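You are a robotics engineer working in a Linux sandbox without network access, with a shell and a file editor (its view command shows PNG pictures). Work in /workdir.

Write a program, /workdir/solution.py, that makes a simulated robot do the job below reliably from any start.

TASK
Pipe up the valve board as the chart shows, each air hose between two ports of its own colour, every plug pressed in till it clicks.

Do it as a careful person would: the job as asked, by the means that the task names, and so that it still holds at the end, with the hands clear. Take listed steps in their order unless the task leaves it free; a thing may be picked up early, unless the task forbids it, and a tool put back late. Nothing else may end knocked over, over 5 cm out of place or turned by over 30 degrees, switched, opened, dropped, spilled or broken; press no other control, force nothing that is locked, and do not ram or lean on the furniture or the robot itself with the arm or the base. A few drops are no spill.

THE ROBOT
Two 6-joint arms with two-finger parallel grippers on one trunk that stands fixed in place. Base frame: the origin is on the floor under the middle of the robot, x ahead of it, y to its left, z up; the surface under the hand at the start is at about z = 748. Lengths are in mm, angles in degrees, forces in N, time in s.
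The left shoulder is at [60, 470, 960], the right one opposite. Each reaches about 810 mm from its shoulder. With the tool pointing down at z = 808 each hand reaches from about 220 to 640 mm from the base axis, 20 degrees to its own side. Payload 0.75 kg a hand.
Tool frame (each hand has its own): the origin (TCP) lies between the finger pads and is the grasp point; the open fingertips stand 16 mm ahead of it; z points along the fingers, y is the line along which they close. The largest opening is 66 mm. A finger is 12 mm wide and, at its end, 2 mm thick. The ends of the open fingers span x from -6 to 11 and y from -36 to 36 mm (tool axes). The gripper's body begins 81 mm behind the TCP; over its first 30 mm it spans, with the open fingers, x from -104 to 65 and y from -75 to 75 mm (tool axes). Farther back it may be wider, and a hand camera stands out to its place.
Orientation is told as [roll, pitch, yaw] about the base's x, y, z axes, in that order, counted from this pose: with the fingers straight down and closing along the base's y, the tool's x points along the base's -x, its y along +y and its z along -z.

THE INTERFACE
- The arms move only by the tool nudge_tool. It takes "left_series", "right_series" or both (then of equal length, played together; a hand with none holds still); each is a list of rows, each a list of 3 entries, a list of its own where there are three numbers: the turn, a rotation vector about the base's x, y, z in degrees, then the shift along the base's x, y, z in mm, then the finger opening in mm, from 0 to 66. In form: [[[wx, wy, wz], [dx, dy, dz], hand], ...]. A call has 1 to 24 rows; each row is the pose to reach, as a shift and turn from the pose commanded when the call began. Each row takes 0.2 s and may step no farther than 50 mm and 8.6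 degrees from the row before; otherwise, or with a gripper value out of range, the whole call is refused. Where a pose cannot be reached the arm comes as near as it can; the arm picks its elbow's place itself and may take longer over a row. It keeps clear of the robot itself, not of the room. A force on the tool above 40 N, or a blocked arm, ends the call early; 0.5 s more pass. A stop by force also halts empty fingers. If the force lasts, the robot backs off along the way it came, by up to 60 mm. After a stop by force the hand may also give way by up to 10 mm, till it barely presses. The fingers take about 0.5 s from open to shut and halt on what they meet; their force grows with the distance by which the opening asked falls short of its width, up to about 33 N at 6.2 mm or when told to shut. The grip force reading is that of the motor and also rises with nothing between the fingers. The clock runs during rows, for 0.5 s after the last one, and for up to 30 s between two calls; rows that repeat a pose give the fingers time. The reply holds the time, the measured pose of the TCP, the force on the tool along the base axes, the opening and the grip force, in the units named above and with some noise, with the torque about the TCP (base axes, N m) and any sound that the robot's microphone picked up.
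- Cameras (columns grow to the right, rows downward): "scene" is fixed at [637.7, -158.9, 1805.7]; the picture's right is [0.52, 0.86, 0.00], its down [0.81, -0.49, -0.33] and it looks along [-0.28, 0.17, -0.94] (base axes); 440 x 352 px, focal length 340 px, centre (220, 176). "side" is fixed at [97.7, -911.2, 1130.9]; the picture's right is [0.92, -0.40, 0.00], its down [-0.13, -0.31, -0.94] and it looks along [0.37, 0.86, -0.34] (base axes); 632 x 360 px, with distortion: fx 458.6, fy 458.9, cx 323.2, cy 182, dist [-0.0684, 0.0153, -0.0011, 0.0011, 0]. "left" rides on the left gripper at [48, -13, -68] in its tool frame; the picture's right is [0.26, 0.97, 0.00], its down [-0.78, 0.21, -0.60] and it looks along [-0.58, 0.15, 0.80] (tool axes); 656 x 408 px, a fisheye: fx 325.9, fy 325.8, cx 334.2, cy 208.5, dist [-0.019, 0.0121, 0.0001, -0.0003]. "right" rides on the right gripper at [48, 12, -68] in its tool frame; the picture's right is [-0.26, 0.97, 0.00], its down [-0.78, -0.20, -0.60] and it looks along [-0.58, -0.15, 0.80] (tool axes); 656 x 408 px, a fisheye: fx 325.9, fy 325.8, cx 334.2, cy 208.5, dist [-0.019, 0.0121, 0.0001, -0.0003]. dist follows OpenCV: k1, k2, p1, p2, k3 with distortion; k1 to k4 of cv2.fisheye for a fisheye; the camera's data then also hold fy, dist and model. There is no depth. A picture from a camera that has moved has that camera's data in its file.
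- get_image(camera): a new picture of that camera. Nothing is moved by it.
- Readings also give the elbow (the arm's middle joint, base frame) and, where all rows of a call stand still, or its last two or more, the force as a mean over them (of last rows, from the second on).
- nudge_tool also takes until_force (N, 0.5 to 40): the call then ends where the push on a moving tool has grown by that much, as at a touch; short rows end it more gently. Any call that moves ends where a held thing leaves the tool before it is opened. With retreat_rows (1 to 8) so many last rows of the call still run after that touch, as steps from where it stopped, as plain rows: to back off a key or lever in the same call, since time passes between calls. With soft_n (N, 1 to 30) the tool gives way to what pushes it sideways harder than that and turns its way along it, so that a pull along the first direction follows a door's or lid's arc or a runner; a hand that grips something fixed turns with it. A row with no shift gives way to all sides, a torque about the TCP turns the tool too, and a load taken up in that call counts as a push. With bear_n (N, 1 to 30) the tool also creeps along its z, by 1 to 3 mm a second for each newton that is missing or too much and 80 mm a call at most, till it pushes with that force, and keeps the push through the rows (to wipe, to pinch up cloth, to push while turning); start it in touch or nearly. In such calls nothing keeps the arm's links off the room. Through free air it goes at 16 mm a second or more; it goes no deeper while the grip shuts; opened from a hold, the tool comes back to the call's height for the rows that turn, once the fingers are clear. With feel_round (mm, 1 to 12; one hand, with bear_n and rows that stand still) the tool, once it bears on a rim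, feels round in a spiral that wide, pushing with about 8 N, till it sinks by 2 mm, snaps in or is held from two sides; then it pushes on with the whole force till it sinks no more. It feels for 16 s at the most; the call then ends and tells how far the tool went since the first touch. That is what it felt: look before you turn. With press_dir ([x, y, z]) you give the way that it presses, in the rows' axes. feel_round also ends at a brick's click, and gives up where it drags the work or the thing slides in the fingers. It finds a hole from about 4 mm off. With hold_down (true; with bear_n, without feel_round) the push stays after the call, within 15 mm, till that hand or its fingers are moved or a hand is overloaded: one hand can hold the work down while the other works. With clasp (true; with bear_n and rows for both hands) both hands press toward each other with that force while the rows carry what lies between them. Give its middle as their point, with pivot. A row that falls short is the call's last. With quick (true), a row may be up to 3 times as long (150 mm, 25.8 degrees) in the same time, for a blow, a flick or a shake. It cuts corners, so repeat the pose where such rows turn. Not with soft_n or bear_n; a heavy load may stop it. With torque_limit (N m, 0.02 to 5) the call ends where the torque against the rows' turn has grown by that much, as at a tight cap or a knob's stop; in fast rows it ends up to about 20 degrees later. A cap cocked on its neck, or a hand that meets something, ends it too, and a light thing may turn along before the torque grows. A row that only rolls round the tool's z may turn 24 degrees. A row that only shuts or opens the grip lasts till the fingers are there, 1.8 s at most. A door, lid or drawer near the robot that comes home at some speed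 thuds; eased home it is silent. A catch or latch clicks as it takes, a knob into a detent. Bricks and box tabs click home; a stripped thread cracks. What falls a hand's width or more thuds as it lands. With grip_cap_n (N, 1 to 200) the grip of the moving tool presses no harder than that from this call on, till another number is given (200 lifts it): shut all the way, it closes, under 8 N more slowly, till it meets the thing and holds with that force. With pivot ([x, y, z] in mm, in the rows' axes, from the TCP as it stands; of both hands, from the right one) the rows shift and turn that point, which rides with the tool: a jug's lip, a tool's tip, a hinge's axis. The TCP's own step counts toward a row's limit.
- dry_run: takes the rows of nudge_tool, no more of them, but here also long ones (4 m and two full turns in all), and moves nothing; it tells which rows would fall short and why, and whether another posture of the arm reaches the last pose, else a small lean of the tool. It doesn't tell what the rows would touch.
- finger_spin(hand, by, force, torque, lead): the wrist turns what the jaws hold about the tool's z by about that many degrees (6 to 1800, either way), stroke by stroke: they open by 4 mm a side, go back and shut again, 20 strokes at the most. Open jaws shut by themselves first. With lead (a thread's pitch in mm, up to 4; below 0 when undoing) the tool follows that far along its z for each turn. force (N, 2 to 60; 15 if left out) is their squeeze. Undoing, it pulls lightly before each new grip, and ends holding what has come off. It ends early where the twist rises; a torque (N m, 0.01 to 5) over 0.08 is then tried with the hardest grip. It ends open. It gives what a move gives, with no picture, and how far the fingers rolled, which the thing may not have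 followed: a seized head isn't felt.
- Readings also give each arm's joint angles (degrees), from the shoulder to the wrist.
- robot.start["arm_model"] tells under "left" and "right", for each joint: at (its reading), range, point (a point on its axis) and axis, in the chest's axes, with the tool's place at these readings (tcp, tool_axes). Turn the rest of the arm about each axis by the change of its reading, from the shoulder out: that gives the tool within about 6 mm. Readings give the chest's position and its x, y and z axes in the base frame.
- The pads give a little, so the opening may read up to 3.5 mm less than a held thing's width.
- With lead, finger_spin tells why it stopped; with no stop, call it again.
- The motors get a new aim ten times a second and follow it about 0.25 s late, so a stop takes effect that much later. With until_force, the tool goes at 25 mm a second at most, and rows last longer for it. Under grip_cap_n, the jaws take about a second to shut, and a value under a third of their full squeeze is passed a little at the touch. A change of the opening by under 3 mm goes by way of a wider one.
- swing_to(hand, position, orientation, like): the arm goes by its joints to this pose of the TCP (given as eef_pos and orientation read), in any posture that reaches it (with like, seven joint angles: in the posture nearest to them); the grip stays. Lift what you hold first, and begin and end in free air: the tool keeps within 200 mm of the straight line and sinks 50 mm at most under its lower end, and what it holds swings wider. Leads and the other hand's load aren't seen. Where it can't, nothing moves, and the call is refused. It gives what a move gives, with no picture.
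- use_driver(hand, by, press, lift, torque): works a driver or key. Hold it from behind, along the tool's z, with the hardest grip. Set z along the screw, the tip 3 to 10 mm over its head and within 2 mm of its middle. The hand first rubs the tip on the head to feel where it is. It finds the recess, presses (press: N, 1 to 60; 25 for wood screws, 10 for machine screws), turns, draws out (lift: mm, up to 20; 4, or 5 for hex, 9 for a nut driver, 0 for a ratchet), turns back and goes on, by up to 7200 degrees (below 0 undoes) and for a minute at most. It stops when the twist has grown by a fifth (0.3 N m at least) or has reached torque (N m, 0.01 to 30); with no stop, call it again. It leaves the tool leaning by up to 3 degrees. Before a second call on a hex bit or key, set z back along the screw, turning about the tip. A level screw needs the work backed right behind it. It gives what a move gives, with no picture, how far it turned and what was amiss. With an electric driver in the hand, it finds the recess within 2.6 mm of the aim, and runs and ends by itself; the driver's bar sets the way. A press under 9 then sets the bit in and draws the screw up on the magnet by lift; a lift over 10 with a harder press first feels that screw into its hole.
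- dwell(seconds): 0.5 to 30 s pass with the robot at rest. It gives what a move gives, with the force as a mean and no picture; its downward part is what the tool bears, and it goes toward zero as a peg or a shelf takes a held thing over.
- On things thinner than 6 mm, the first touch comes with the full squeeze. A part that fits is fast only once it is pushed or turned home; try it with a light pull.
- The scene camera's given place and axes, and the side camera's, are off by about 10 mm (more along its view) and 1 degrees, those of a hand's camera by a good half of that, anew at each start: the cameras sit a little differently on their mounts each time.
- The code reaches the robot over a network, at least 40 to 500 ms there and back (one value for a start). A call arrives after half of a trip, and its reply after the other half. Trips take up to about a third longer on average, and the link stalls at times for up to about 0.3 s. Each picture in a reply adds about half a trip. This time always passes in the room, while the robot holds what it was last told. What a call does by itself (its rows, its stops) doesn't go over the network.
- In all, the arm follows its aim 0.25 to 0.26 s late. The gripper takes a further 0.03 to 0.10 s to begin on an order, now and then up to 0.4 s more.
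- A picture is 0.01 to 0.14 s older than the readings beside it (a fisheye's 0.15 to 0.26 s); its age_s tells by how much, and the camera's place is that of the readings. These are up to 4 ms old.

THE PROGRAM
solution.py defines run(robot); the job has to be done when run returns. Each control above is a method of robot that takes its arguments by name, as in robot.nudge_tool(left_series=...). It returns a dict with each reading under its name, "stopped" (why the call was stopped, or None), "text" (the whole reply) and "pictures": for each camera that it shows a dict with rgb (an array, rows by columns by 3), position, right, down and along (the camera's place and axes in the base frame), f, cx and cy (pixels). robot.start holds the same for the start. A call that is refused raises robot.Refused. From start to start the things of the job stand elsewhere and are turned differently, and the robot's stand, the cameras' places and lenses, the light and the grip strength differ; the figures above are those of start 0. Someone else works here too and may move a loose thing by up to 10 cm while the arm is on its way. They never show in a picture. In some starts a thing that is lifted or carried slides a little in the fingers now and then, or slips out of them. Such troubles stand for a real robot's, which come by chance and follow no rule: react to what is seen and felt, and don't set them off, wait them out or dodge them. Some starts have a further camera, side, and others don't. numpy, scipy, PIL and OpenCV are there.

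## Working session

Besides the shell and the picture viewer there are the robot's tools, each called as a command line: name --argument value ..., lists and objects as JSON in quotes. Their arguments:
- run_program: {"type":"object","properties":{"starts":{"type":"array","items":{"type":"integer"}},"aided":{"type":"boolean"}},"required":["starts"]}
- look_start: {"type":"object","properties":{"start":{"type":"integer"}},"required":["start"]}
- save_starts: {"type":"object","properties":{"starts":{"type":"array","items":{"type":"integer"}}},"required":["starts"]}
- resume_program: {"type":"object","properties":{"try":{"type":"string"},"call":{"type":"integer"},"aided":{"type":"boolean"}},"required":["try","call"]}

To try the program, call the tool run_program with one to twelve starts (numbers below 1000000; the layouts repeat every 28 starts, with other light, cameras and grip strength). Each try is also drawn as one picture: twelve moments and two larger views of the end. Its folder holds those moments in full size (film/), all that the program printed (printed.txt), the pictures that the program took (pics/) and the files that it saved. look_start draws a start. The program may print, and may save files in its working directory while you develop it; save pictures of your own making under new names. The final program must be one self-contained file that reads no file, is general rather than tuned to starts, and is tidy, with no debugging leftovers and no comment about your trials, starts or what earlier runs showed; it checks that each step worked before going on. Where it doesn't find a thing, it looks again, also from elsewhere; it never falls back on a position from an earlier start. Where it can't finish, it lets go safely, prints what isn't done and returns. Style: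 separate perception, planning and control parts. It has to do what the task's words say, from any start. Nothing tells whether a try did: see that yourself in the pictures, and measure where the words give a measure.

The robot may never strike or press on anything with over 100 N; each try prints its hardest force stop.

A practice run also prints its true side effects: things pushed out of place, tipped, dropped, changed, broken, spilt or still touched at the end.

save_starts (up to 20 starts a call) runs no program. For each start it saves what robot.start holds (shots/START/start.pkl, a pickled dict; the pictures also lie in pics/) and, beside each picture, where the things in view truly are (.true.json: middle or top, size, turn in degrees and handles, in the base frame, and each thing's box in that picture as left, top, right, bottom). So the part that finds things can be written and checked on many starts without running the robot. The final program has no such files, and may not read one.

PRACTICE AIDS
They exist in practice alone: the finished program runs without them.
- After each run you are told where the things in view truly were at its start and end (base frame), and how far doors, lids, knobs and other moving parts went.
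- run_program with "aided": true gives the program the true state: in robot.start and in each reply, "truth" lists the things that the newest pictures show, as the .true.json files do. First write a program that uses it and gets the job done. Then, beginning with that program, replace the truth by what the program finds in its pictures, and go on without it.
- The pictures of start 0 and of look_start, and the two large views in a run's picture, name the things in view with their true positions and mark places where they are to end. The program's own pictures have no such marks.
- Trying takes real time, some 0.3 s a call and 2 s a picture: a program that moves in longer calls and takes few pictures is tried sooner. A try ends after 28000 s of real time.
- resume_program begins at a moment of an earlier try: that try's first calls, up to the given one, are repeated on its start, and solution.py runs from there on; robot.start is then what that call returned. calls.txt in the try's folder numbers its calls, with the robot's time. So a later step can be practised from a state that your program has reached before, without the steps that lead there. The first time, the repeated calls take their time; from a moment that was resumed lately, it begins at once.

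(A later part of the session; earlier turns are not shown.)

```bash
cd /workdir; ls; wc src/*; cat build.sh
```

```text
__pycache__
build.sh
dev
old
pics
runs
shots
solution.py
src
start0
tmp
   217   1149   9245 src/a_geometry.py
   325   2172  17019 src/b_board.py
   396   2914  22464 src/c_plugs.py
   460   3359  24783 src/d_plan.py
   204   1172   9675 src/e_control.py
   472   2856  22449 src/f_skills.py
   268   1394  12581 src/g_job.py
    50    181   2812 src/x_dev.py
     1      1     16 src/x_exp.py
    53    253   3428 src/x_press.py
  2446  15451 124472 total
#!/bin/bash
# build.sh dev [extra files] | final
cd /workdir/src
if [ "$1" = final ]; then cat a_geometry.py b_board.py c_plugs.py d_plan.py e_control.py f_skills.py g_job.py | grep -v '#DEV' > ../solution.py
else shift; cat a_geometry.py b_board.py c_plugs.py d_plan.py e_control.py f_skills.py g_job.py x_dev.py "$@" > ../solution.py; fi
python3 -m py_compile ../solution.py && wc -l ../solution.py
```

```bash
cd /workdir; cat src/d_plan.py
```

```text
# ======================================================================================
# Planning
# ======================================================================================

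# What stands on the board, in its axes: x from, x to, y from, y to, top.
BOARD_BOXES = np.array([
    (-250, 45, -185, 185, -47), (-42, 14, -155, 155, -19), (14, 42, -135, 90, -20),
    (-131, -99, 55, 155, -19), (-121, -109, 18, 55, -28), (-131, -99, -125, -25, -19), (-121, -109, -162, -125, -28),
    (-214, -182, -85, 15, -19), (-204, -192, -122, -85, -28), (-230, -180, 88, 152, -17),
    (-212, -184, 127, 140, 13), (-208, -188, 123, 144, 13), (-204, -192, 119, 148, 13),
] + [(x - 8, x + 8, y - 8, y + 8, 0) for x, y, _ in PORTS.values()], float)
GRIP_POINT = np.array([1.5, 0.0, 11.2])  # the middle of the fingers' pads
# A plug is held by its barrel, or by its tip for the other hand to take it over: where along its axis ...
BARREL_GRIP, TIP_GRIP = -1.5, 24.5
SLANT, TIP_SLANT = 55.0, 80.0  # ... and at what angle to the fingers
RELEASE_WIDTH = 22.0
STANDOFF = 50.0  # from where a hand takes its last look at what it is to grip
TETHER_SPANS = ((125, 220), (160, 205), (195, 180), (225, 150))  # from a port to its hose's free end: out and up
LONGEST_SPAN = 285.0  # between the places where a hose is held, if it is to stay slack
FINGER_SPHERES = 28
OUTWARD = {"left": 1, "right": -1}


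@functools.lru_cache(maxsize=64)
def hand_spheres(side, width):
    """The gripper as spheres in the tool's frame: x, y, z and radius; the fingers' come first."""
    spheres = []
    for sign, z in itertools.product((1, -1), (14.5, 8, 0, -10, -22, -38, -55)):
        radius = 1 + 0.165 * (16 - z)
        spheres += [(x, sign * (width / 2 + radius), z, radius)
                    for x in (-2 - 0.1 * (16 - z) + radius, 8 + 0.235 * (16 - z) - radius)]
    spheres += [(0, sign * (width / 2 + 12), -70, 20) for sign in (1, -1)]
    spheres += [(x, y, -94, 16) for x in (-16, 16) for y in (-58, -30, 0, 30, 58)]
    spheres += [(0, 0, z, 36) for z in (-125, -160, -195)]
    lens = -14 * OUTWARD[side]
    spheres += [(54, lens, -76, 16), (35, lens, -92, 10), (-80, 0, -100, 27), (-50, 0, -118, 18)]
    return np.array(spheres, float)


def placed(spheres, p, R):
    return np.c_[p + spheres[:, :3] @ R.T, spheres[:, 3]]


def lowest(side, R, width):
    """The height of a hand's lowest point over its TCP."""
    spheres = placed(hand_spheres(side, width), 0, R)
    return (spheres[:, 2] - spheres[:, 3]).min()


def box_distance(points, boxes):
    """Each point's distance from the nearest of the boxes, which stand on the table."""
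    x, y, z = points.T[:, :, None]
    gaps = np.stack([np.maximum(boxes[:, 0] - x, x - boxes[:, 1]), np.maximum(boxes[:, 2] - y, y - boxes[:, 3]),
                     z - boxes[:, 4]])
    return (np.linalg.norm(np.maximum(gaps, 0), axis=0) + np.minimum(gaps.max(axis=0), 0)).min(axis=1)


def arch(link):
    """Points along the hose that stands between two ports, in the board's axes; its stiff ends have more of them."""
    a, b = (PORT_PLACE[port] + PLUG_STAND * UP for port in link)
    angle = np.linspace(0, np.pi, 27)[:, None]
    for height in np.arange(60, 200, 4.0):
        points = a + (b - a) * (1 - np.cos(angle)) / 2 + height * np.sin(angle) * UP
        if np.linalg.norm(np.diff(points, axis=0), axis=1).sum() > HOSE_LENGTH:
            break
    return np.vstack([points] + [end + np.outer(np.linspace(-10, 10, 20), UP) for end in (a, b)])


class Room:
    """What the arms have to keep clear of."""

    def __init__(self, calibration):
        self.calibration = calibration
        self.arms = {}
        self.chart = np.array([75.0, 0, 0])
        self.seated = set()
        self.arches = {}
        self.anchor = None  # the port in which the other end of the hose in work is seated
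        self.sounds = []

    def spheres(self, side, q, width):
        """An arm as spheres in the base frame, with the plug that it holds."""
        p, R = self.calibration.tool(side, q)
        hand, held = hand_spheres(side, width), self.arms[side].held
        if held is not None:
            hand = np.vstack([np.r_[held.tip - TIP_RADIUS * held.axis, TIP_RADIUS], hand])
        _, _, elbow, _, wrist, _ = self.calibration.kinematics[side].chain(q)[2]
        forearm = np.c_[np.linspace(wrist, elbow, 6)[1:], np.full(5, 38.0)]
        return np.vstack([placed(hand, p, R), forearm])

    def gaps(self, spheres):
        """Each sphere's distance from the table, the board with its seated plugs, and the chart."""
        points = self.calibration.to_board(spheres[:, :3])
        plugs = [(x - 7, x + 7, y - 7, y + 7, PLUG_STAND) for x, y, _ in map(PORTS.get, self.seated)]
        height = points[:, 2] + PORT_HEIGHT
        x, y, _ = ((points - on_chart(self.chart, (0, 0))) @ rot(self.chart[2] * UP)).T
        before = height * np.cos(np.radians(CHART_LEAN)) - x * np.sin(np.radians(CHART_LEAN))
        chart = np.max([before - 5, np.abs(y) - CHART_WIDTH / 2 - 3, height - CHART_HEIGHT - 5], axis=0)
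        return np.min([box_distance(points, np.vstack([BOARD_BOXES] + plugs)), height, chart], axis=0) - spheres[:, 3]

    def hose_points(self):
        return self.calibration.from_board(np.vstack(list(self.arches.values()) + [[0, 0, -1e3]]))

    def hose_gap(self, spheres):
        return (np.linalg.norm(spheres[:, None, :3] - self.hose_points(), axis=-1).min(axis=1) - spheres[:, 3]).min()

    def crowding(self, spheres, points=None):
        """How much standing hose a hand pushes aside that comes down to this place."""
        offsets = (self.hose_points() if points is None else points)[:, None] - spheres[:, :3]
        offsets[..., 2] = np.minimum(offsets[..., 2], 0)
        depth = (spheres[:, 3] + 10 - np.linalg.norm(offsets, axis=-1)).max(axis=1)
        return np.clip(depth / 15, 0, 1).sum()

    def separation(self, postures):
        """The room between the arms in these postures; an arm without one stays where it is."""
        return apart(*(self.spheres(side, postures.get(side, arm.q), arm.width) for side, arm in self.arms.items()))

    def clearance(self, postures, hoses=False):
        """The least room that the arms have in these postures."""
        spheres = {side: self.spheres(side, postures.get(side, arm.q), arm.width) for side, arm in self.arms.items()}
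        gaps = [self.gaps(spheres[side]).min() for side in postures]
        if hoses:
            gaps += [self.hose_gap(spheres[side]) for side in postures]
        return min(gaps + [apart(*spheres.values()) - 10])

    def span(self, postures):
        """How far apart the hands, or a hand and a port, hold a hose's ends; 0 if one end is free."""
        ends = [self.calibration.tool(side, postures.get(side, arm.q))[0] for side, arm in self.arms.items() if arm.held is not None]
        ends += [self.calibration.port(self.anchor)] if self.anchor else []
        return np.linalg.norm(ends[0] - ends[-1]) if ends else 0.0


def apart(a, b):
    return (np.linalg.norm(a[:, None, :3] - b[:, :3], axis=-1) - a[:, 3:] - b[:, 3]).min()


def joint_line(q0, q1, step=6.0):
    return list(np.linspace(q0, q1, int(np.abs(q1 - q0).max() / step) + 2)[1:])


def wrist_cost(q):
    """How awkward a posture is: near the wrist's singularity, or stretched, the arm is hard to steer."""
    return max(0, 30 - q[4]) ** 2 / 25 + max(0, abs(q[3]) - 100) / 6 + max(0, 25 - q[2]) / 2


def posture(calibration, side, p, R):
    """The joint readings for a pose, with the wrist bent the usual way; None if there are none."""
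    return next((q for q in calibration.readings_for(side, p, R) if q[4] > 14), None)


def raised(calibration, side, q, height):
    """A posture like this one with the tool so much higher, and nearer to the shoulder if need be."""
    p, R = calibration.tool(side, q)
    back = unit(calibration.kinematics[side].pivots[1] - p)
    for lean in (0, 0.3, 0.6):
        found = posture(calibration, side, p + height * (UP + lean * back), R)
        if found is not None and np.abs(found - q).max() < 70:
            return found
    return q + np.array([0, -height / 9, 0, 0, 0, 0])


def between(calibration, side, q0, q1, share):
    """A posture so far on the way from one to another, with the tool on the straight line."""
    q, goal = q0 + share * (q1 - q0), (1 - share) * calibration.tool(side, q0)[0] + share * calibration.tool(side, q1)[0]
    for _ in range(3):
        q[:3] += np.linalg.solve(calibration.kinematics[side].jacobian(q)[:3, :3], goal - calibration.tool(side, q)[0])
    return q


def plan_route(room, goals, margin=25.0):
    """Waypoints (arms by joints) that take the arms to their goals; None if there are none.

    They keep clear of the room, of standing hoses if they can, and leave a held hose slack."""
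    sides, calibration = list(goals), room.calibration
    q0, q1 = np.array([room.arms[side].q for side in sides]), np.array(list(goals.values()))
    if room.separation(goals) < min(0, room.separation({})):
        return None

    def lifted(q, height):
        return np.array([raised(calibration, side, joints, height) for side, joints in zip(sides, q)]) if height else q

    routes, heights = [], (0, 50, 110, 200)
    starts, ends = ({height: lifted(q, height) for height in heights} for q in (q0, q1))
    for up, down in sorted(itertools.product(heights, repeat=2), key=sum):
        a, b = starts[up], ends[down]
        routes.append([a, b, q1])
        if len(sides) == 2:
            routes += [[a, a + (b - a) * share, b, q1] for share in ([[0.7], [0.1]], [[0.1], [0.7]])]
        if room.span({}):
            routes.append([a] + [np.array([between(calibration, *ends, share) for ends in zip(sides, a, b)])
                                 for share in (0.25, 0.5, 0.75)] + [b, q1])
    paths = [[dict(zip(sides, q)) for a, b in zip([q0] + route, route) for q in joint_line(a, b)] for route in routes]
    longest = max(LONGEST_SPAN, *(room.span(dict(zip(sides, q))) + 5 for q in (q0, q1)))
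    options = [(route, path) for route, path in zip(routes, paths) if all(room.span(q) < longest for q in path)]

    def passable(path, hoses):
        first, last = (room.clearance(dict(zip(sides, q)), hoses) for q in (q0, q1))
        away = (np.abs(np.array([list(q.values()) for q in path]) - end).max(axis=(1, 2)) for end in (q0, q1))
        return all(room.clearance(q, hoses) > min(margin, first - 2 + 0.3 * a, last - 2 + 0.3 * b) for q, a, b in zip(path, *away))

    def brushing(option):
        return sum(room.crowding(room.spheres(side, q[side], room.arms[side].width)) for q in option[1] for side in sides)

    clear = next((route for route, path in options if passable(path, hoses=True)), None)
    return clear or next((route for route, path in sorted(options, key=brushing) if passable(path, hoses=False)), None)


def grasp_axes(axis, approach, slant):
    """The tool's axes for a thing along this axis that lies at a slant to the fingers."""
    s, c = np.sin(np.radians(slant)), np.cos(np.radians(slant))
    x, z = s * axis - c * approach, c * axis + s * approach
    return np.column_stack([x, np.cross(z, x), z])


def square_to(axis, direction):
    return unit(direction - (direction @ axis) * axis)


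def plan_grasps(room, side, centre, axis, width, slants=(SLANT,), toward=-UP, other_q=None):
    """Ways to grip a plug at a spot of its axis, the best first: cost, approach direction and slant."""
    calibration, grasps = room.calibration, []
    other = next(arm for name, arm in room.arms.items() if name != side)
    others = room.spheres(other.side, other.q if other_q is None else other_q, other.width)
    downward = square_to(axis, np.array([0.01, 0, -1]))
    for slant, roll in itertools.product(slants, range(-180, 180, 10)):
        approach = rot(axis * roll) @ downward
        R = grasp_axes(axis, approach, slant)
        if room.gaps(placed(hand_spheres(side, width), centre - R @ GRIP_POINT, R)).min() < -3:
            continue
        near, far = (posture(calibration, side, centre - R @ GRIP_POINT - back * approach, R) for back in (0, STANDOFF))
        if near is None or far is None or np.abs(near - far).max() > 45:
            continue
        spheres = room.spheres(side, near, width)
        gaps = np.minimum(room.gaps(spheres), room.gaps(room.spheres(side, far, width)))
        tips, body, spacing = gaps[:FINGER_SPHERES].min(), gaps[FINGER_SPHERES:].min(), apart(spheres, others)
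        if tips > -3 and body > 3 and spacing > 12:
            cost = wrist_cost(near) + wrist_cost(far) / 2 + room.crowding(spheres) + abs(slant - slants[0]) / 4
            cost += max(0, 1 - tips) + max(0, 12 - body) / 3 + max(0, 40 - spacing) / 6
            cost += angle_between(approach, toward) / 12 + np.abs(far - room.arms[side].q).max() / 60
            grasps.append((cost, approach, slant))
    return sorted(grasps, key=lambda grasp: grasp[0])


def lying_grasps(room, side, plug, by_tip=False):
    return plan_grasps(room, side, grip_spot(plug, by_tip), plug.axis, 20, (TIP_SLANT, 90) if by_tip else (SLANT, 65, 45, 80))


def airy_grasps(room, side, plug, by_tip, toward, other_q=None):
    return plan_grasps(room, side, grip_spot(plug, by_tip), plug.axis, 40, (TIP_SLANT, 70) if by_tip else (SLANT,), toward, other_q)


def slant_of(held):
    return np.degrees(np.arctan2(held.axis[0], held.axis[2]))


def well_held(held, slack=0.0):
    """Whether a barrel lies between the fingers so that they can press it home."""
    along, deep = np.array([held.axis, np.cross([0, 1, 0], held.axis)]) @ (held.centre - USUAL_HOLD.centre)
    return abs(along) < 5 + slack and abs(deep - 1) < 6 + slack and abs(slant_of(held) - SLANT) < 12 + 3 * slack


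def grip_spot(plug, by_tip):
    return plug.centre + (TIP_GRIP if by_tip else BARREL_GRIP) * plug.axis


def upright(held, azimuth):
    """The tool's axes that stand a held plug on its tip, the fingers pointing toward the azimuth."""
    R = tool_axes(azimuth, 90 - slant_of(held), camera_up=False)
    return rot_between(R @ held.axis, -UP) @ R


USUAL_HOLD = Plug(None, [0, 0, -BARREL_GRIP], UP).moved(GRIP_POINT, rot([0, SLANT, 0]))


def insertion_poses(room, side, port, toward, held):
    """The azimuths from which a hand can seat a plug in a port, each with its cost and the room that it takes.

    The hand should about face the hose's other end."""
    calibration = room.calibration
    for azimuth in range(-140, 141, 10):
        R = upright(held, azimuth)
        seated, above = (posture(calibration, side, calibration.port(port) + height * UP - R @ held.tip, R)
                         for height in (-SEATED_DEPTH, 60))
        if seated is None or above is None or np.abs(seated - above).max() > 45:
            continue
        spheres = room.spheres(side, seated, RELEASE_WIDTH)[int(room.arms[side].held is not None):]
        gaps = room.gaps(spheres)
        tips, body = gaps[:FINGER_SPHERES].min(), gaps[FINGER_SPHERES:].min()
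        if tips > 0 and body > 2:
            cost = wrist_cost(seated) + max(0, 4 - tips) + max(0, 12 - body) / 2 + (wrap(azimuth - toward) / 40) ** 2
            p, R = calibration.tool(side, seated)
            sight = np.linspace(p + R @ calibration.seat(side)[0], calibration.port(port), 7)[:-1]
            yield azimuth, cost, np.vstack([spheres, spheres - np.r_[30 * heading(azimuth), 0], np.c_[sight, np.full(len(sight), 6.0)]])


def plan_insertions(room, side, link, port, held):
    """The ways in which a hand can seat a plug in a port, the best first: cost and azimuth."""
    poses = insertion_poses(room, side, port, facing(room.calibration, side, link, port), held)
    return sorted((cost + room.crowding(spheres), azimuth) for azimuth, cost, spheres in poses)


def awkward(room, arm, link, port):
    """Whether a plug is held so that it is much harder to seat in a port than it need be."""
    actual, usual = (min(plan_insertions(room, arm.side, link, port, held), default=(200,))[0] for held in (arm.held, USUAL_HOLD))
    say('  awkward', arm.side, port, round(actual, 1), round(usual, 1), well_held(arm.held))  #DEV
    return actual > usual + 10 or not well_held(arm.held)


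def entry_posture(room, side, port, azimuth, postures):
    """Where a held plug comes down behind a port, to slide in from there under the hoses that lean over it."""
    calibration, arm, options = room.calibration, room.arms[side], []
    R = upright(arm.held, azimuth)
    for back in range(0, 81, 20):
        q = posture(calibration, side, calibration.port(port) + 32 * UP - back * heading(azimuth) - R @ arm.held.tip, R)
        if options and (q is None or np.abs(q - options[-1][1]).max() > 20 or room.clearance({**postures, side: q}) < 8
                        or room.span({**postures, side: q}) > LONGEST_SPAN):
            break
        options.append((room.crowding(room.spheres(side, q, arm.width)) - back / 30, q))
    say('  entry', [round(cost, 1) for cost, _ in options])  #DEV
    return min(options, key=lambda option: option[0])[1]


def facing(calibration, side, link, port):
    """Where a hose runs from the hand that seats it: to the other hand at first, then to its seated end."""
    if port == link[0]:
        return -90 * OUTWARD[side]
    return azimuth_of(calibration.port(link[0]) - calibration.port(port))


class Schedule:
    """Weighs the orders in which the links can be piped, and the hands for their ports, by the hoses in the way."""

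    REGRIP = 8.0  # the cost of one hand seating both ends

    def __init__(self, room, links):
        calibration, self.links, self.poses = room.calibration, links, {}
        arches = {link: calibration.from_board(arch(link)) for link in links}
        for link, end, side in itertools.product(links, (0, 1), SIDES):
            poses = insertion_poses(room, side, link[end], facing(calibration, side, link, link[end]), USUAL_HOLD)
            self.poses[link[end], side] = [(cost, {other: room.crowding(spheres, arches[other]) for other in links})
                                           for _, cost, spheres in poses]

    def port_cost(self, port, side, done):
        return min((cost + sum(map(crowding.get, done)) for cost, crowding in self.poses[port, side]), default=200)

    def hands(self, link, done):
        """The cost of piping a link after those that are done, and the best hand for each of its ports."""
        return min((self.port_cost(link[0], a, done) + self.port_cost(link[1], b, done) + self.REGRIP * (a == b), (a, b))
                   for a, b in itertools.product(SIDES, repeat=2))

    @functools.lru_cache(maxsize=None)
    def cost(self, link, done):
        """The cost of piping this link next, and all the others after it."""
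        after = done | {link}
        return self.hands(link, done)[0] + min((self.cost(other, after) for other in self.links if other not in after), default=0)


def viewing_posture(room, side, target, distance, orientations, gaze=24.0):
    """The handiest posture from which a hand's camera sees a point, so many degrees off the way its fingers point."""
    calibration = room.calibration
    spot = calibration.seat(side)[0] * [1, 0.5, 1] + distance * rot([0, -gaze, 0])[:, 2]
    options = [posture(calibration, side, target - R @ spot, R) for R in orientations]
    costs = [(wrist_cost(q) + np.abs(q - room.arms[side].q).max() / 60 + rank / 2, rank)
             for rank, q in enumerate(options) if q is not None and room.clearance({side: q}) > 12]
    return options[min(costs)[1]] if costs else None


def within_reach(calibration, side, p, R):
    """The posture for this pose, or for the nearest one toward the arm's shoulder that is handy."""
    shoulder = calibration.kinematics[side].pivots[1]
    for back in range(0, 300, 25):
        q = posture(calibration, side, p + back * unit((shoulder - p) * [1, 1, 0]), R)
        if q is not None and q[2] > 20:
            return q
    return None


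def resting_posture(calibration, side):
    return posture(calibration, side, np.array([300, OUTWARD[side] * 380, 1040.0]), tool_axes(-OUTWARD[side] * 40, 70, False))


def tip_up_posture(calibration, side, held, place, azimuth):
    """A posture from which a hose hangs steeply down, its plug's tip raised toward the azimuth."""
    for rise in (55, 40, 20):
        q = within_reach(calibration, side, np.array(place, float), tool_axes(azimuth, slant_of(held) - rise, True))
        if q is not None and wrist_cost(q) < 5:
            return q
    return None


def dangling_posture(calibration, side, held, place, azimuth):
    """A posture from which a hose droops forward, clear of the hand; and about where its free plug then hangs."""
    R = tool_axes(azimuth, 107 - slant_of(held), False)
    return within_reach(calibration, side, np.array(place, float), R), place + 92 * heading(azimuth) - 180 * UP


def presenting_posture(calibration, side, held):
    return dangling_posture(calibration, side, held, (340, OUTWARD[side] * 130, 1215), -OUTWARD[side] * 45)


def tethered_postures(room, side, port, bearings, elevations, looks):
    """Postures in which a hand holds up one end of a hose, with little slack, while the other is at a port.

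    Each comes with its cost and the hand's bearing from the port; it looks so many degrees past the port."""
    calibration, width = room.calibration, room.arms[side].width
    for bearing, (distance, height), look, elevation in itertools.product(bearings, TETHER_SPANS, looks, elevations):
        p = calibration.port(port) + distance * heading(bearing) + height * UP
        q = posture(calibration, side, p, tool_axes(bearing + 180 + look, elevation, False))
        if q is not None and q[2] > 10:
            spheres = room.spheres(side, q, width)
            if room.gaps(spheres).min() > 25:
                yield wrist_cost(q) + 2 * room.crowding(spheres) + max(0, q[4] - 70) / 10 + abs(look) / 25, bearing, q


def waiting_posture(room, side, link, azimuth, other_q):
    """Where a hand holds the second end of a hose while the first goes into its port from this azimuth.

    The hands face each other, so that the hose can't fall behind a gripper; and the way on to the second port
    is short, so that the plug hooks no standing hose."""
    calibration, arm, options = room.calibration, room.arms[side], []
    others = room.spheres(arm.other.side, other_q, arm.other.width)
    entry = calibration.port(link[1]) - [50, 0, 0]
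    for cost, bearing, q in tethered_postures(room, side, link[0], azimuth + np.arange(-75, 76, 15), (55, 35), (-25, 0, 25)):
        if apart(room.spheres(side, q, arm.width), others) > 90:
            way = np.linalg.norm((calibration.tool(side, q)[0] - entry)[:2])
            options.append((cost + ((bearing - azimuth) / 50) ** 2 + way / 35, q))
    return min(options, key=lambda option: option[0], default=(0, None))[1]


def plan_approaches(room, arm, link, port):
    """The good ways to bring a held plug to its port, the best first: the azimuth, and the postures of the holding hands."""
    calibration, limit = room.calibration, np.inf
    for cost, azimuth in plan_insertions(room, arm.side, link, port, arm.held):
        if cost > limit:
            break
        R = upright(arm.held, azimuth)
        postures = {arm.side: posture(calibration, arm.side, calibration.port(port) + 32 * UP - R @ arm.held.tip, R)}
        if arm.other.held is not None and postures[arm.side] is not None:
            postures[arm.other.side] = waiting_posture(room, arm.other.side, link, azimuth, postures[arm.side])
        if all(q is not None for q in postures.values()):
            limit = min(limit, cost + 8)
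            yield azimuth, {**postures, arm.side: entry_posture(room, arm.side, port, azimuth, postures)}


def offering_posture(room, side, port):
    """Where a hand offers the free end of a hose that is seated in a port, and the way that the other hand comes.

    The hands face each other, and the hose leaves sideways between them."""
    arm, options = room.arms[side], []
    elevation = max(90 - slant_of(arm.held), 20)
    postures = tethered_postures(room, side, port, range(105, 256, 15), [elevation], OUTWARD[side] * np.array([-30, -50, -70]))
    for cost, bearing, q in sorted(postures, key=lambda option: option[0])[:25]:
        p, R = room.calibration.tool(side, q)
        plug, toward = arm.held.moved(p, R), -R[:, 2] * [1, 1, 0]
        grasps = airy_grasps(room, arm.other.side, plug, not arm.by_tip, toward, q)
        options += [(cost + grasp_cost + max(0, 70 - angle_between(approach, heading(bearing))) / 5, q, approach)
                    for grasp_cost, approach, _ in grasps if angle_between(approach, toward) < 35]
    return min(options, key=lambda option: option[0], default=(0, None, None))[1:]
```

```bash
cd /workdir; cat src/e_control.py
```

```text
# ======================================================================================
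# Control: the arms
# ======================================================================================

class Trouble(Exception):
    """A step didn't work."""


class Unreachable(Trouble):
    """A move couldn't be planned; nothing has moved."""


class Slipped(Trouble):
    """A hand has lost what it held."""


class Arm:
    """Moves one arm to true poses, making up for its calibration and for its joints' friction and sag."""

    COMPLIANCE = np.array([0.5, 0.23, 0.25, 0.8, 0.42, 0.8])  # degrees for each N m

    def __init__(self, robot, side, room):
        self.robot, self.side, self.room, self.calibration = robot, side, room, room.calibration
        self.kinematics = self.calibration.kinematics[side]
        self.width = 66.0
        self.held = None  # the plug that it holds, in the tool's frame
        self.by_tip = False  # whether it holds that by the metal tip, leaving the barrel free
        self.friction = np.zeros((2, 6))  # what has been learnt about the joints' lag, backward and forward
        self.aim = None  # the joints' last goal, and the way that they came there
        self.read(robot.start)
        self.command = self.q.copy()
        room.arms[side] = self

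    def read(self, reply):
        self.reply = reply
        self.q = self.kinematics.measured(reply)

    def call(self, name, **arguments):
        """Calls the robot, and notes both arms' readings and what was heard."""
        try:
            reply = getattr(self.robot, name)(**arguments)
        except self.robot.Refused as refusal:
            raise Unreachable(str(refusal)) from refusal
        heard = " ".join(line for line in reply["text"].splitlines() if line.startswith("heard"))
        self.room.sounds += re.findall("snap|pop", heard)
        if name != "get_image":
            for arm in self.room.arms.values():
                arm.read(reply)
        return reply

    @property
    def pose(self):
        return self.calibration.tool(self.side, self.q)

    @property
    def opening(self):
        return self.reply[self.side + "_width"]

    @property
    def force(self):
        return np.array(self.reply[self.side + "_contact_force"])

    @property
    def other(self):
        return next(arm for arm in self.room.arms.values() if arm is not self)

    def posture(self, p, R):
        return posture(self.calibration, self.side, p, R)

    def wake(self):
        """Makes the commanded pose a known one: about the one that holds the tool where it is."""
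        self.command = self.q + np.mean(self._lag_band(self.q), axis=0)
        p, R = self.kinematics.pose(self.command)
        orientation = Rotation.from_matrix(R @ np.diag([-1.0, 1.0, -1.0])).as_euler("xyz", degrees=True)
        self.call("swing_to", hand=self.side, position=p.tolist(), orientation=orientation.tolist(),
                  like=list(self.reply[self.side + "_joint angles"]))

    def _lag_band(self, q):
        """By how much each joint's command leads its reading when it turns backward, and when forward."""
        p, R, pivots, hinges = self.kinematics.chain(q)
        loads = ((1, (pivots[1] + pivots[2]) / 2, 9.8), (2, (pivots[2] + pivots[4]) / 2, 7.8), (5, p - 110 * R[:, 2], 8.8))
        torque = np.zeros(6)
        for last, centre, weight in loads:
            torque[:last + 1] += np.sum(hinges * np.cross(centre - pivots, -UP * weight), axis=1)[:last + 1] / 1000
        sag = np.array([0, -0.155, -0.09, -0.54, -0.29, 0]) * torque - [0, 0.2, 0.055, 0, 0, 0]
        half = np.array([0, 0.09, 0.05, 0, 0, 0]) * np.abs(torque) + [0.16, 0.48, 0.275, 0.19, 0.22, 0.2]
        return np.sort([sag - half, sag + half] + self.friction, axis=0)

    def learn_friction(self):
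        """Corrects the lag by how far the joints have come to rest off their goal, after a move through free air."""
        goal, way = self.aim
        self.friction = np.clip(self.friction + 0.15 * np.clip(goal - self.q, -0.8, 0.8) * [way == -1, way == 1], -0.7, 0.7)

    def commands(self, path):
        """The commands that make the joints follow this path."""
        q, lag, commands = self.q, self.command - self.q, []
        for goal in path:
            low, high = self._lag_band(goal)
            share, lag = np.clip((goal - q) / 0.12, -1, 1), np.clip(lag, low, high)
            lag = lag + np.abs(share) * (np.where(share > 0, high, low) - lag)
            q, self.aim = goal, (goal, share)
            commands.append(q + lag)
        return commands

    def pushing(self, p, R, force, point):
        """The command that takes the tool toward a nearby pose while it pushes with this force at a point of its frame."""
        q = self.calibration.readings_for(self.side, p, R, self.q)
        jacobian, (low, high) = self.kinematics.jacobian(q), self._lag_band(q)
        torque = (np.degrees(jacobian[:3]).T @ force + jacobian[3:].T @ np.cross(R @ point, force)) / 1000
        return q + (low + high) / 2 + (high - low) / 2 * np.clip((q - self.q) / 0.1, -1, 1) + self.COMPLIANCE * torque

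    def straight(self, p, R=None, step=12.0):
        """The joint path that takes the tool straight to a true pose, so many mm to the row."""
        p0, R0 = self.pose
        turn = np.zeros(3) if R is None else rotvec(R @ R0.T)
        count = int(max(np.linalg.norm(p - p0) / step, np.linalg.norm(turn) / 5)) + 1
        path = [self.q]
        for share in np.arange(1, count + 1) / count:
            path.append(self.calibration.readings_for(self.side, p0 + share * (p - p0), rot(share * turn) @ R0, path[-1]))
            if not self.kinematics.allows(path[-1], 1) or np.abs(path[-1] - path[-2]).max() > 25:
                raise Unreachable(f"the {self.side} arm can't go straight there")
        return path[1:]

    def send(self, commands, width=None, hold=0):
        self.width = self.width if width is None else float(width)
        play({self: commands}, hold)

    def line(self, p, R=None, width=None, step=12.0, hold=0):
        self.send(self.commands(self.straight(p, R, step)), width, hold)

    def travel(self, q, width=None, **options):
        self.width = self.width if width is None else float(width)
        travel({self: q}, **options)

    def grip(self, width, rows=3):
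        self.send([self.command] * rows, width)

    def look(self):
        """A picture from this hand's camera, at rest."""
        camera = self.calibration.view(self.side, self.call("get_image", camera=self.side)["pictures"][self.side], self.q)
        camera.width = self.opening
        return camera


def row_count(arms, q0, q1):
    """How many rows of full length it takes the arms from one set of joint angles to the next."""
    counts = [np.abs(q1 - q0).max() / 12]
    for arm, a, b in zip(arms, q0, q1):
        (p0, R0), (p1, R1) = arm.kinematics.pose(a), arm.kinematics.pose(b)
        counts += [np.linalg.norm(p1 - p0) / 44, np.linalg.norm(rotvec(R1 @ R0.T)) / 7.8]
    return max(counts)


def play(commands, hold=0):
    """Plays the arms' joint commands as rows; raises Trouble if the robot stops or a hand loses its hold."""
    arms = list(commands)
    rows = [np.array([arm.command for arm in arms])]
    for row in np.stack(list(commands.values()), axis=1):
        rows += list(np.linspace(rows[-1], row, int(row_count(arms, rows[-1], row)) + 2)[1:])
    rows = np.array(rows[1:] + rows[-1:] * hold)
    everyone = (arms[0], arms[0].other)
    for chunk in np.array_split(rows, -(-len(rows) // 24)):
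        series = {}
        for arm, path in zip(arms, np.swapaxes(chunk, 0, 1)):
            p0, R0 = arm.kinematics.pose(arm.command)
            series[arm.side + "_series"] = [[rotvec(R @ R0.T).tolist(), (p - p0).tolist(), arm.width]
                                            for p, R in map(arm.kinematics.pose, path)]
        reply = arms[0].call("nudge_tool", **series)
        for arm, command in zip(arms, chunk[-1]):
            arm.command = command
        halted = reply["stopped"] or "commanded pose is now" in reply["text"]
        for arm in everyone if halted else ():
            arm.wake()
        lost = [arm for arm in everyone if arm.held is not None and arm.opening < (2 if arm.by_tip else 8)]
        for arm in lost:
            arm.held = None
        if lost:
            raise Slipped(f"the {lost[0].side} hand lost its hold")
        if halted:
            raise Trouble(reply["stopped"] or "a move fell short")


def travel(goals, speed=0.85, hold=0):
    """Takes arms to postures together, by a planned route and gently at both ends."""
    arms = list(goals)
    if any(q is None for q in goals.values()):
        raise Unreachable("a pose is out of reach")
    route = plan_route(arms[0].room, {arm.side: q for arm, q in goals.items()})
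    if route is None:
        raise Unreachable("there is no clear way")
    corners = [np.array([arm.q for arm in arms])] + route
    fine = np.array(corners[:1] + [q for a, b in zip(corners, corners[1:]) for q in joint_line(a, b, 4.0)])
    along = np.r_[0, np.cumsum([row_count(arms, a, b) + 1e-6 for a, b in zip(fine, fine[1:])])]
    pace = np.ones(int(along[-1] / speed + 1.3) + (along[-1] > 1.5 * speed))
    pace[[0, -1]] = 0.4
    path = interp1d(along / along[-1], fine, axis=0)(np.minimum(np.cumsum(pace) / pace.sum(), 1))
    play({arm: arm.commands(path[:, k]) for k, arm in enumerate(arms)}, hold)
    for arm, q in goals.items():
        if np.linalg.norm(arm.kinematics.pose(q)[0] - arm.kinematics.pose(arm.q)[0]) > 15:
            arm.wake()
            raise Trouble(f"something holds the {arm.side} arm back")
        arm.learn_friction()
```

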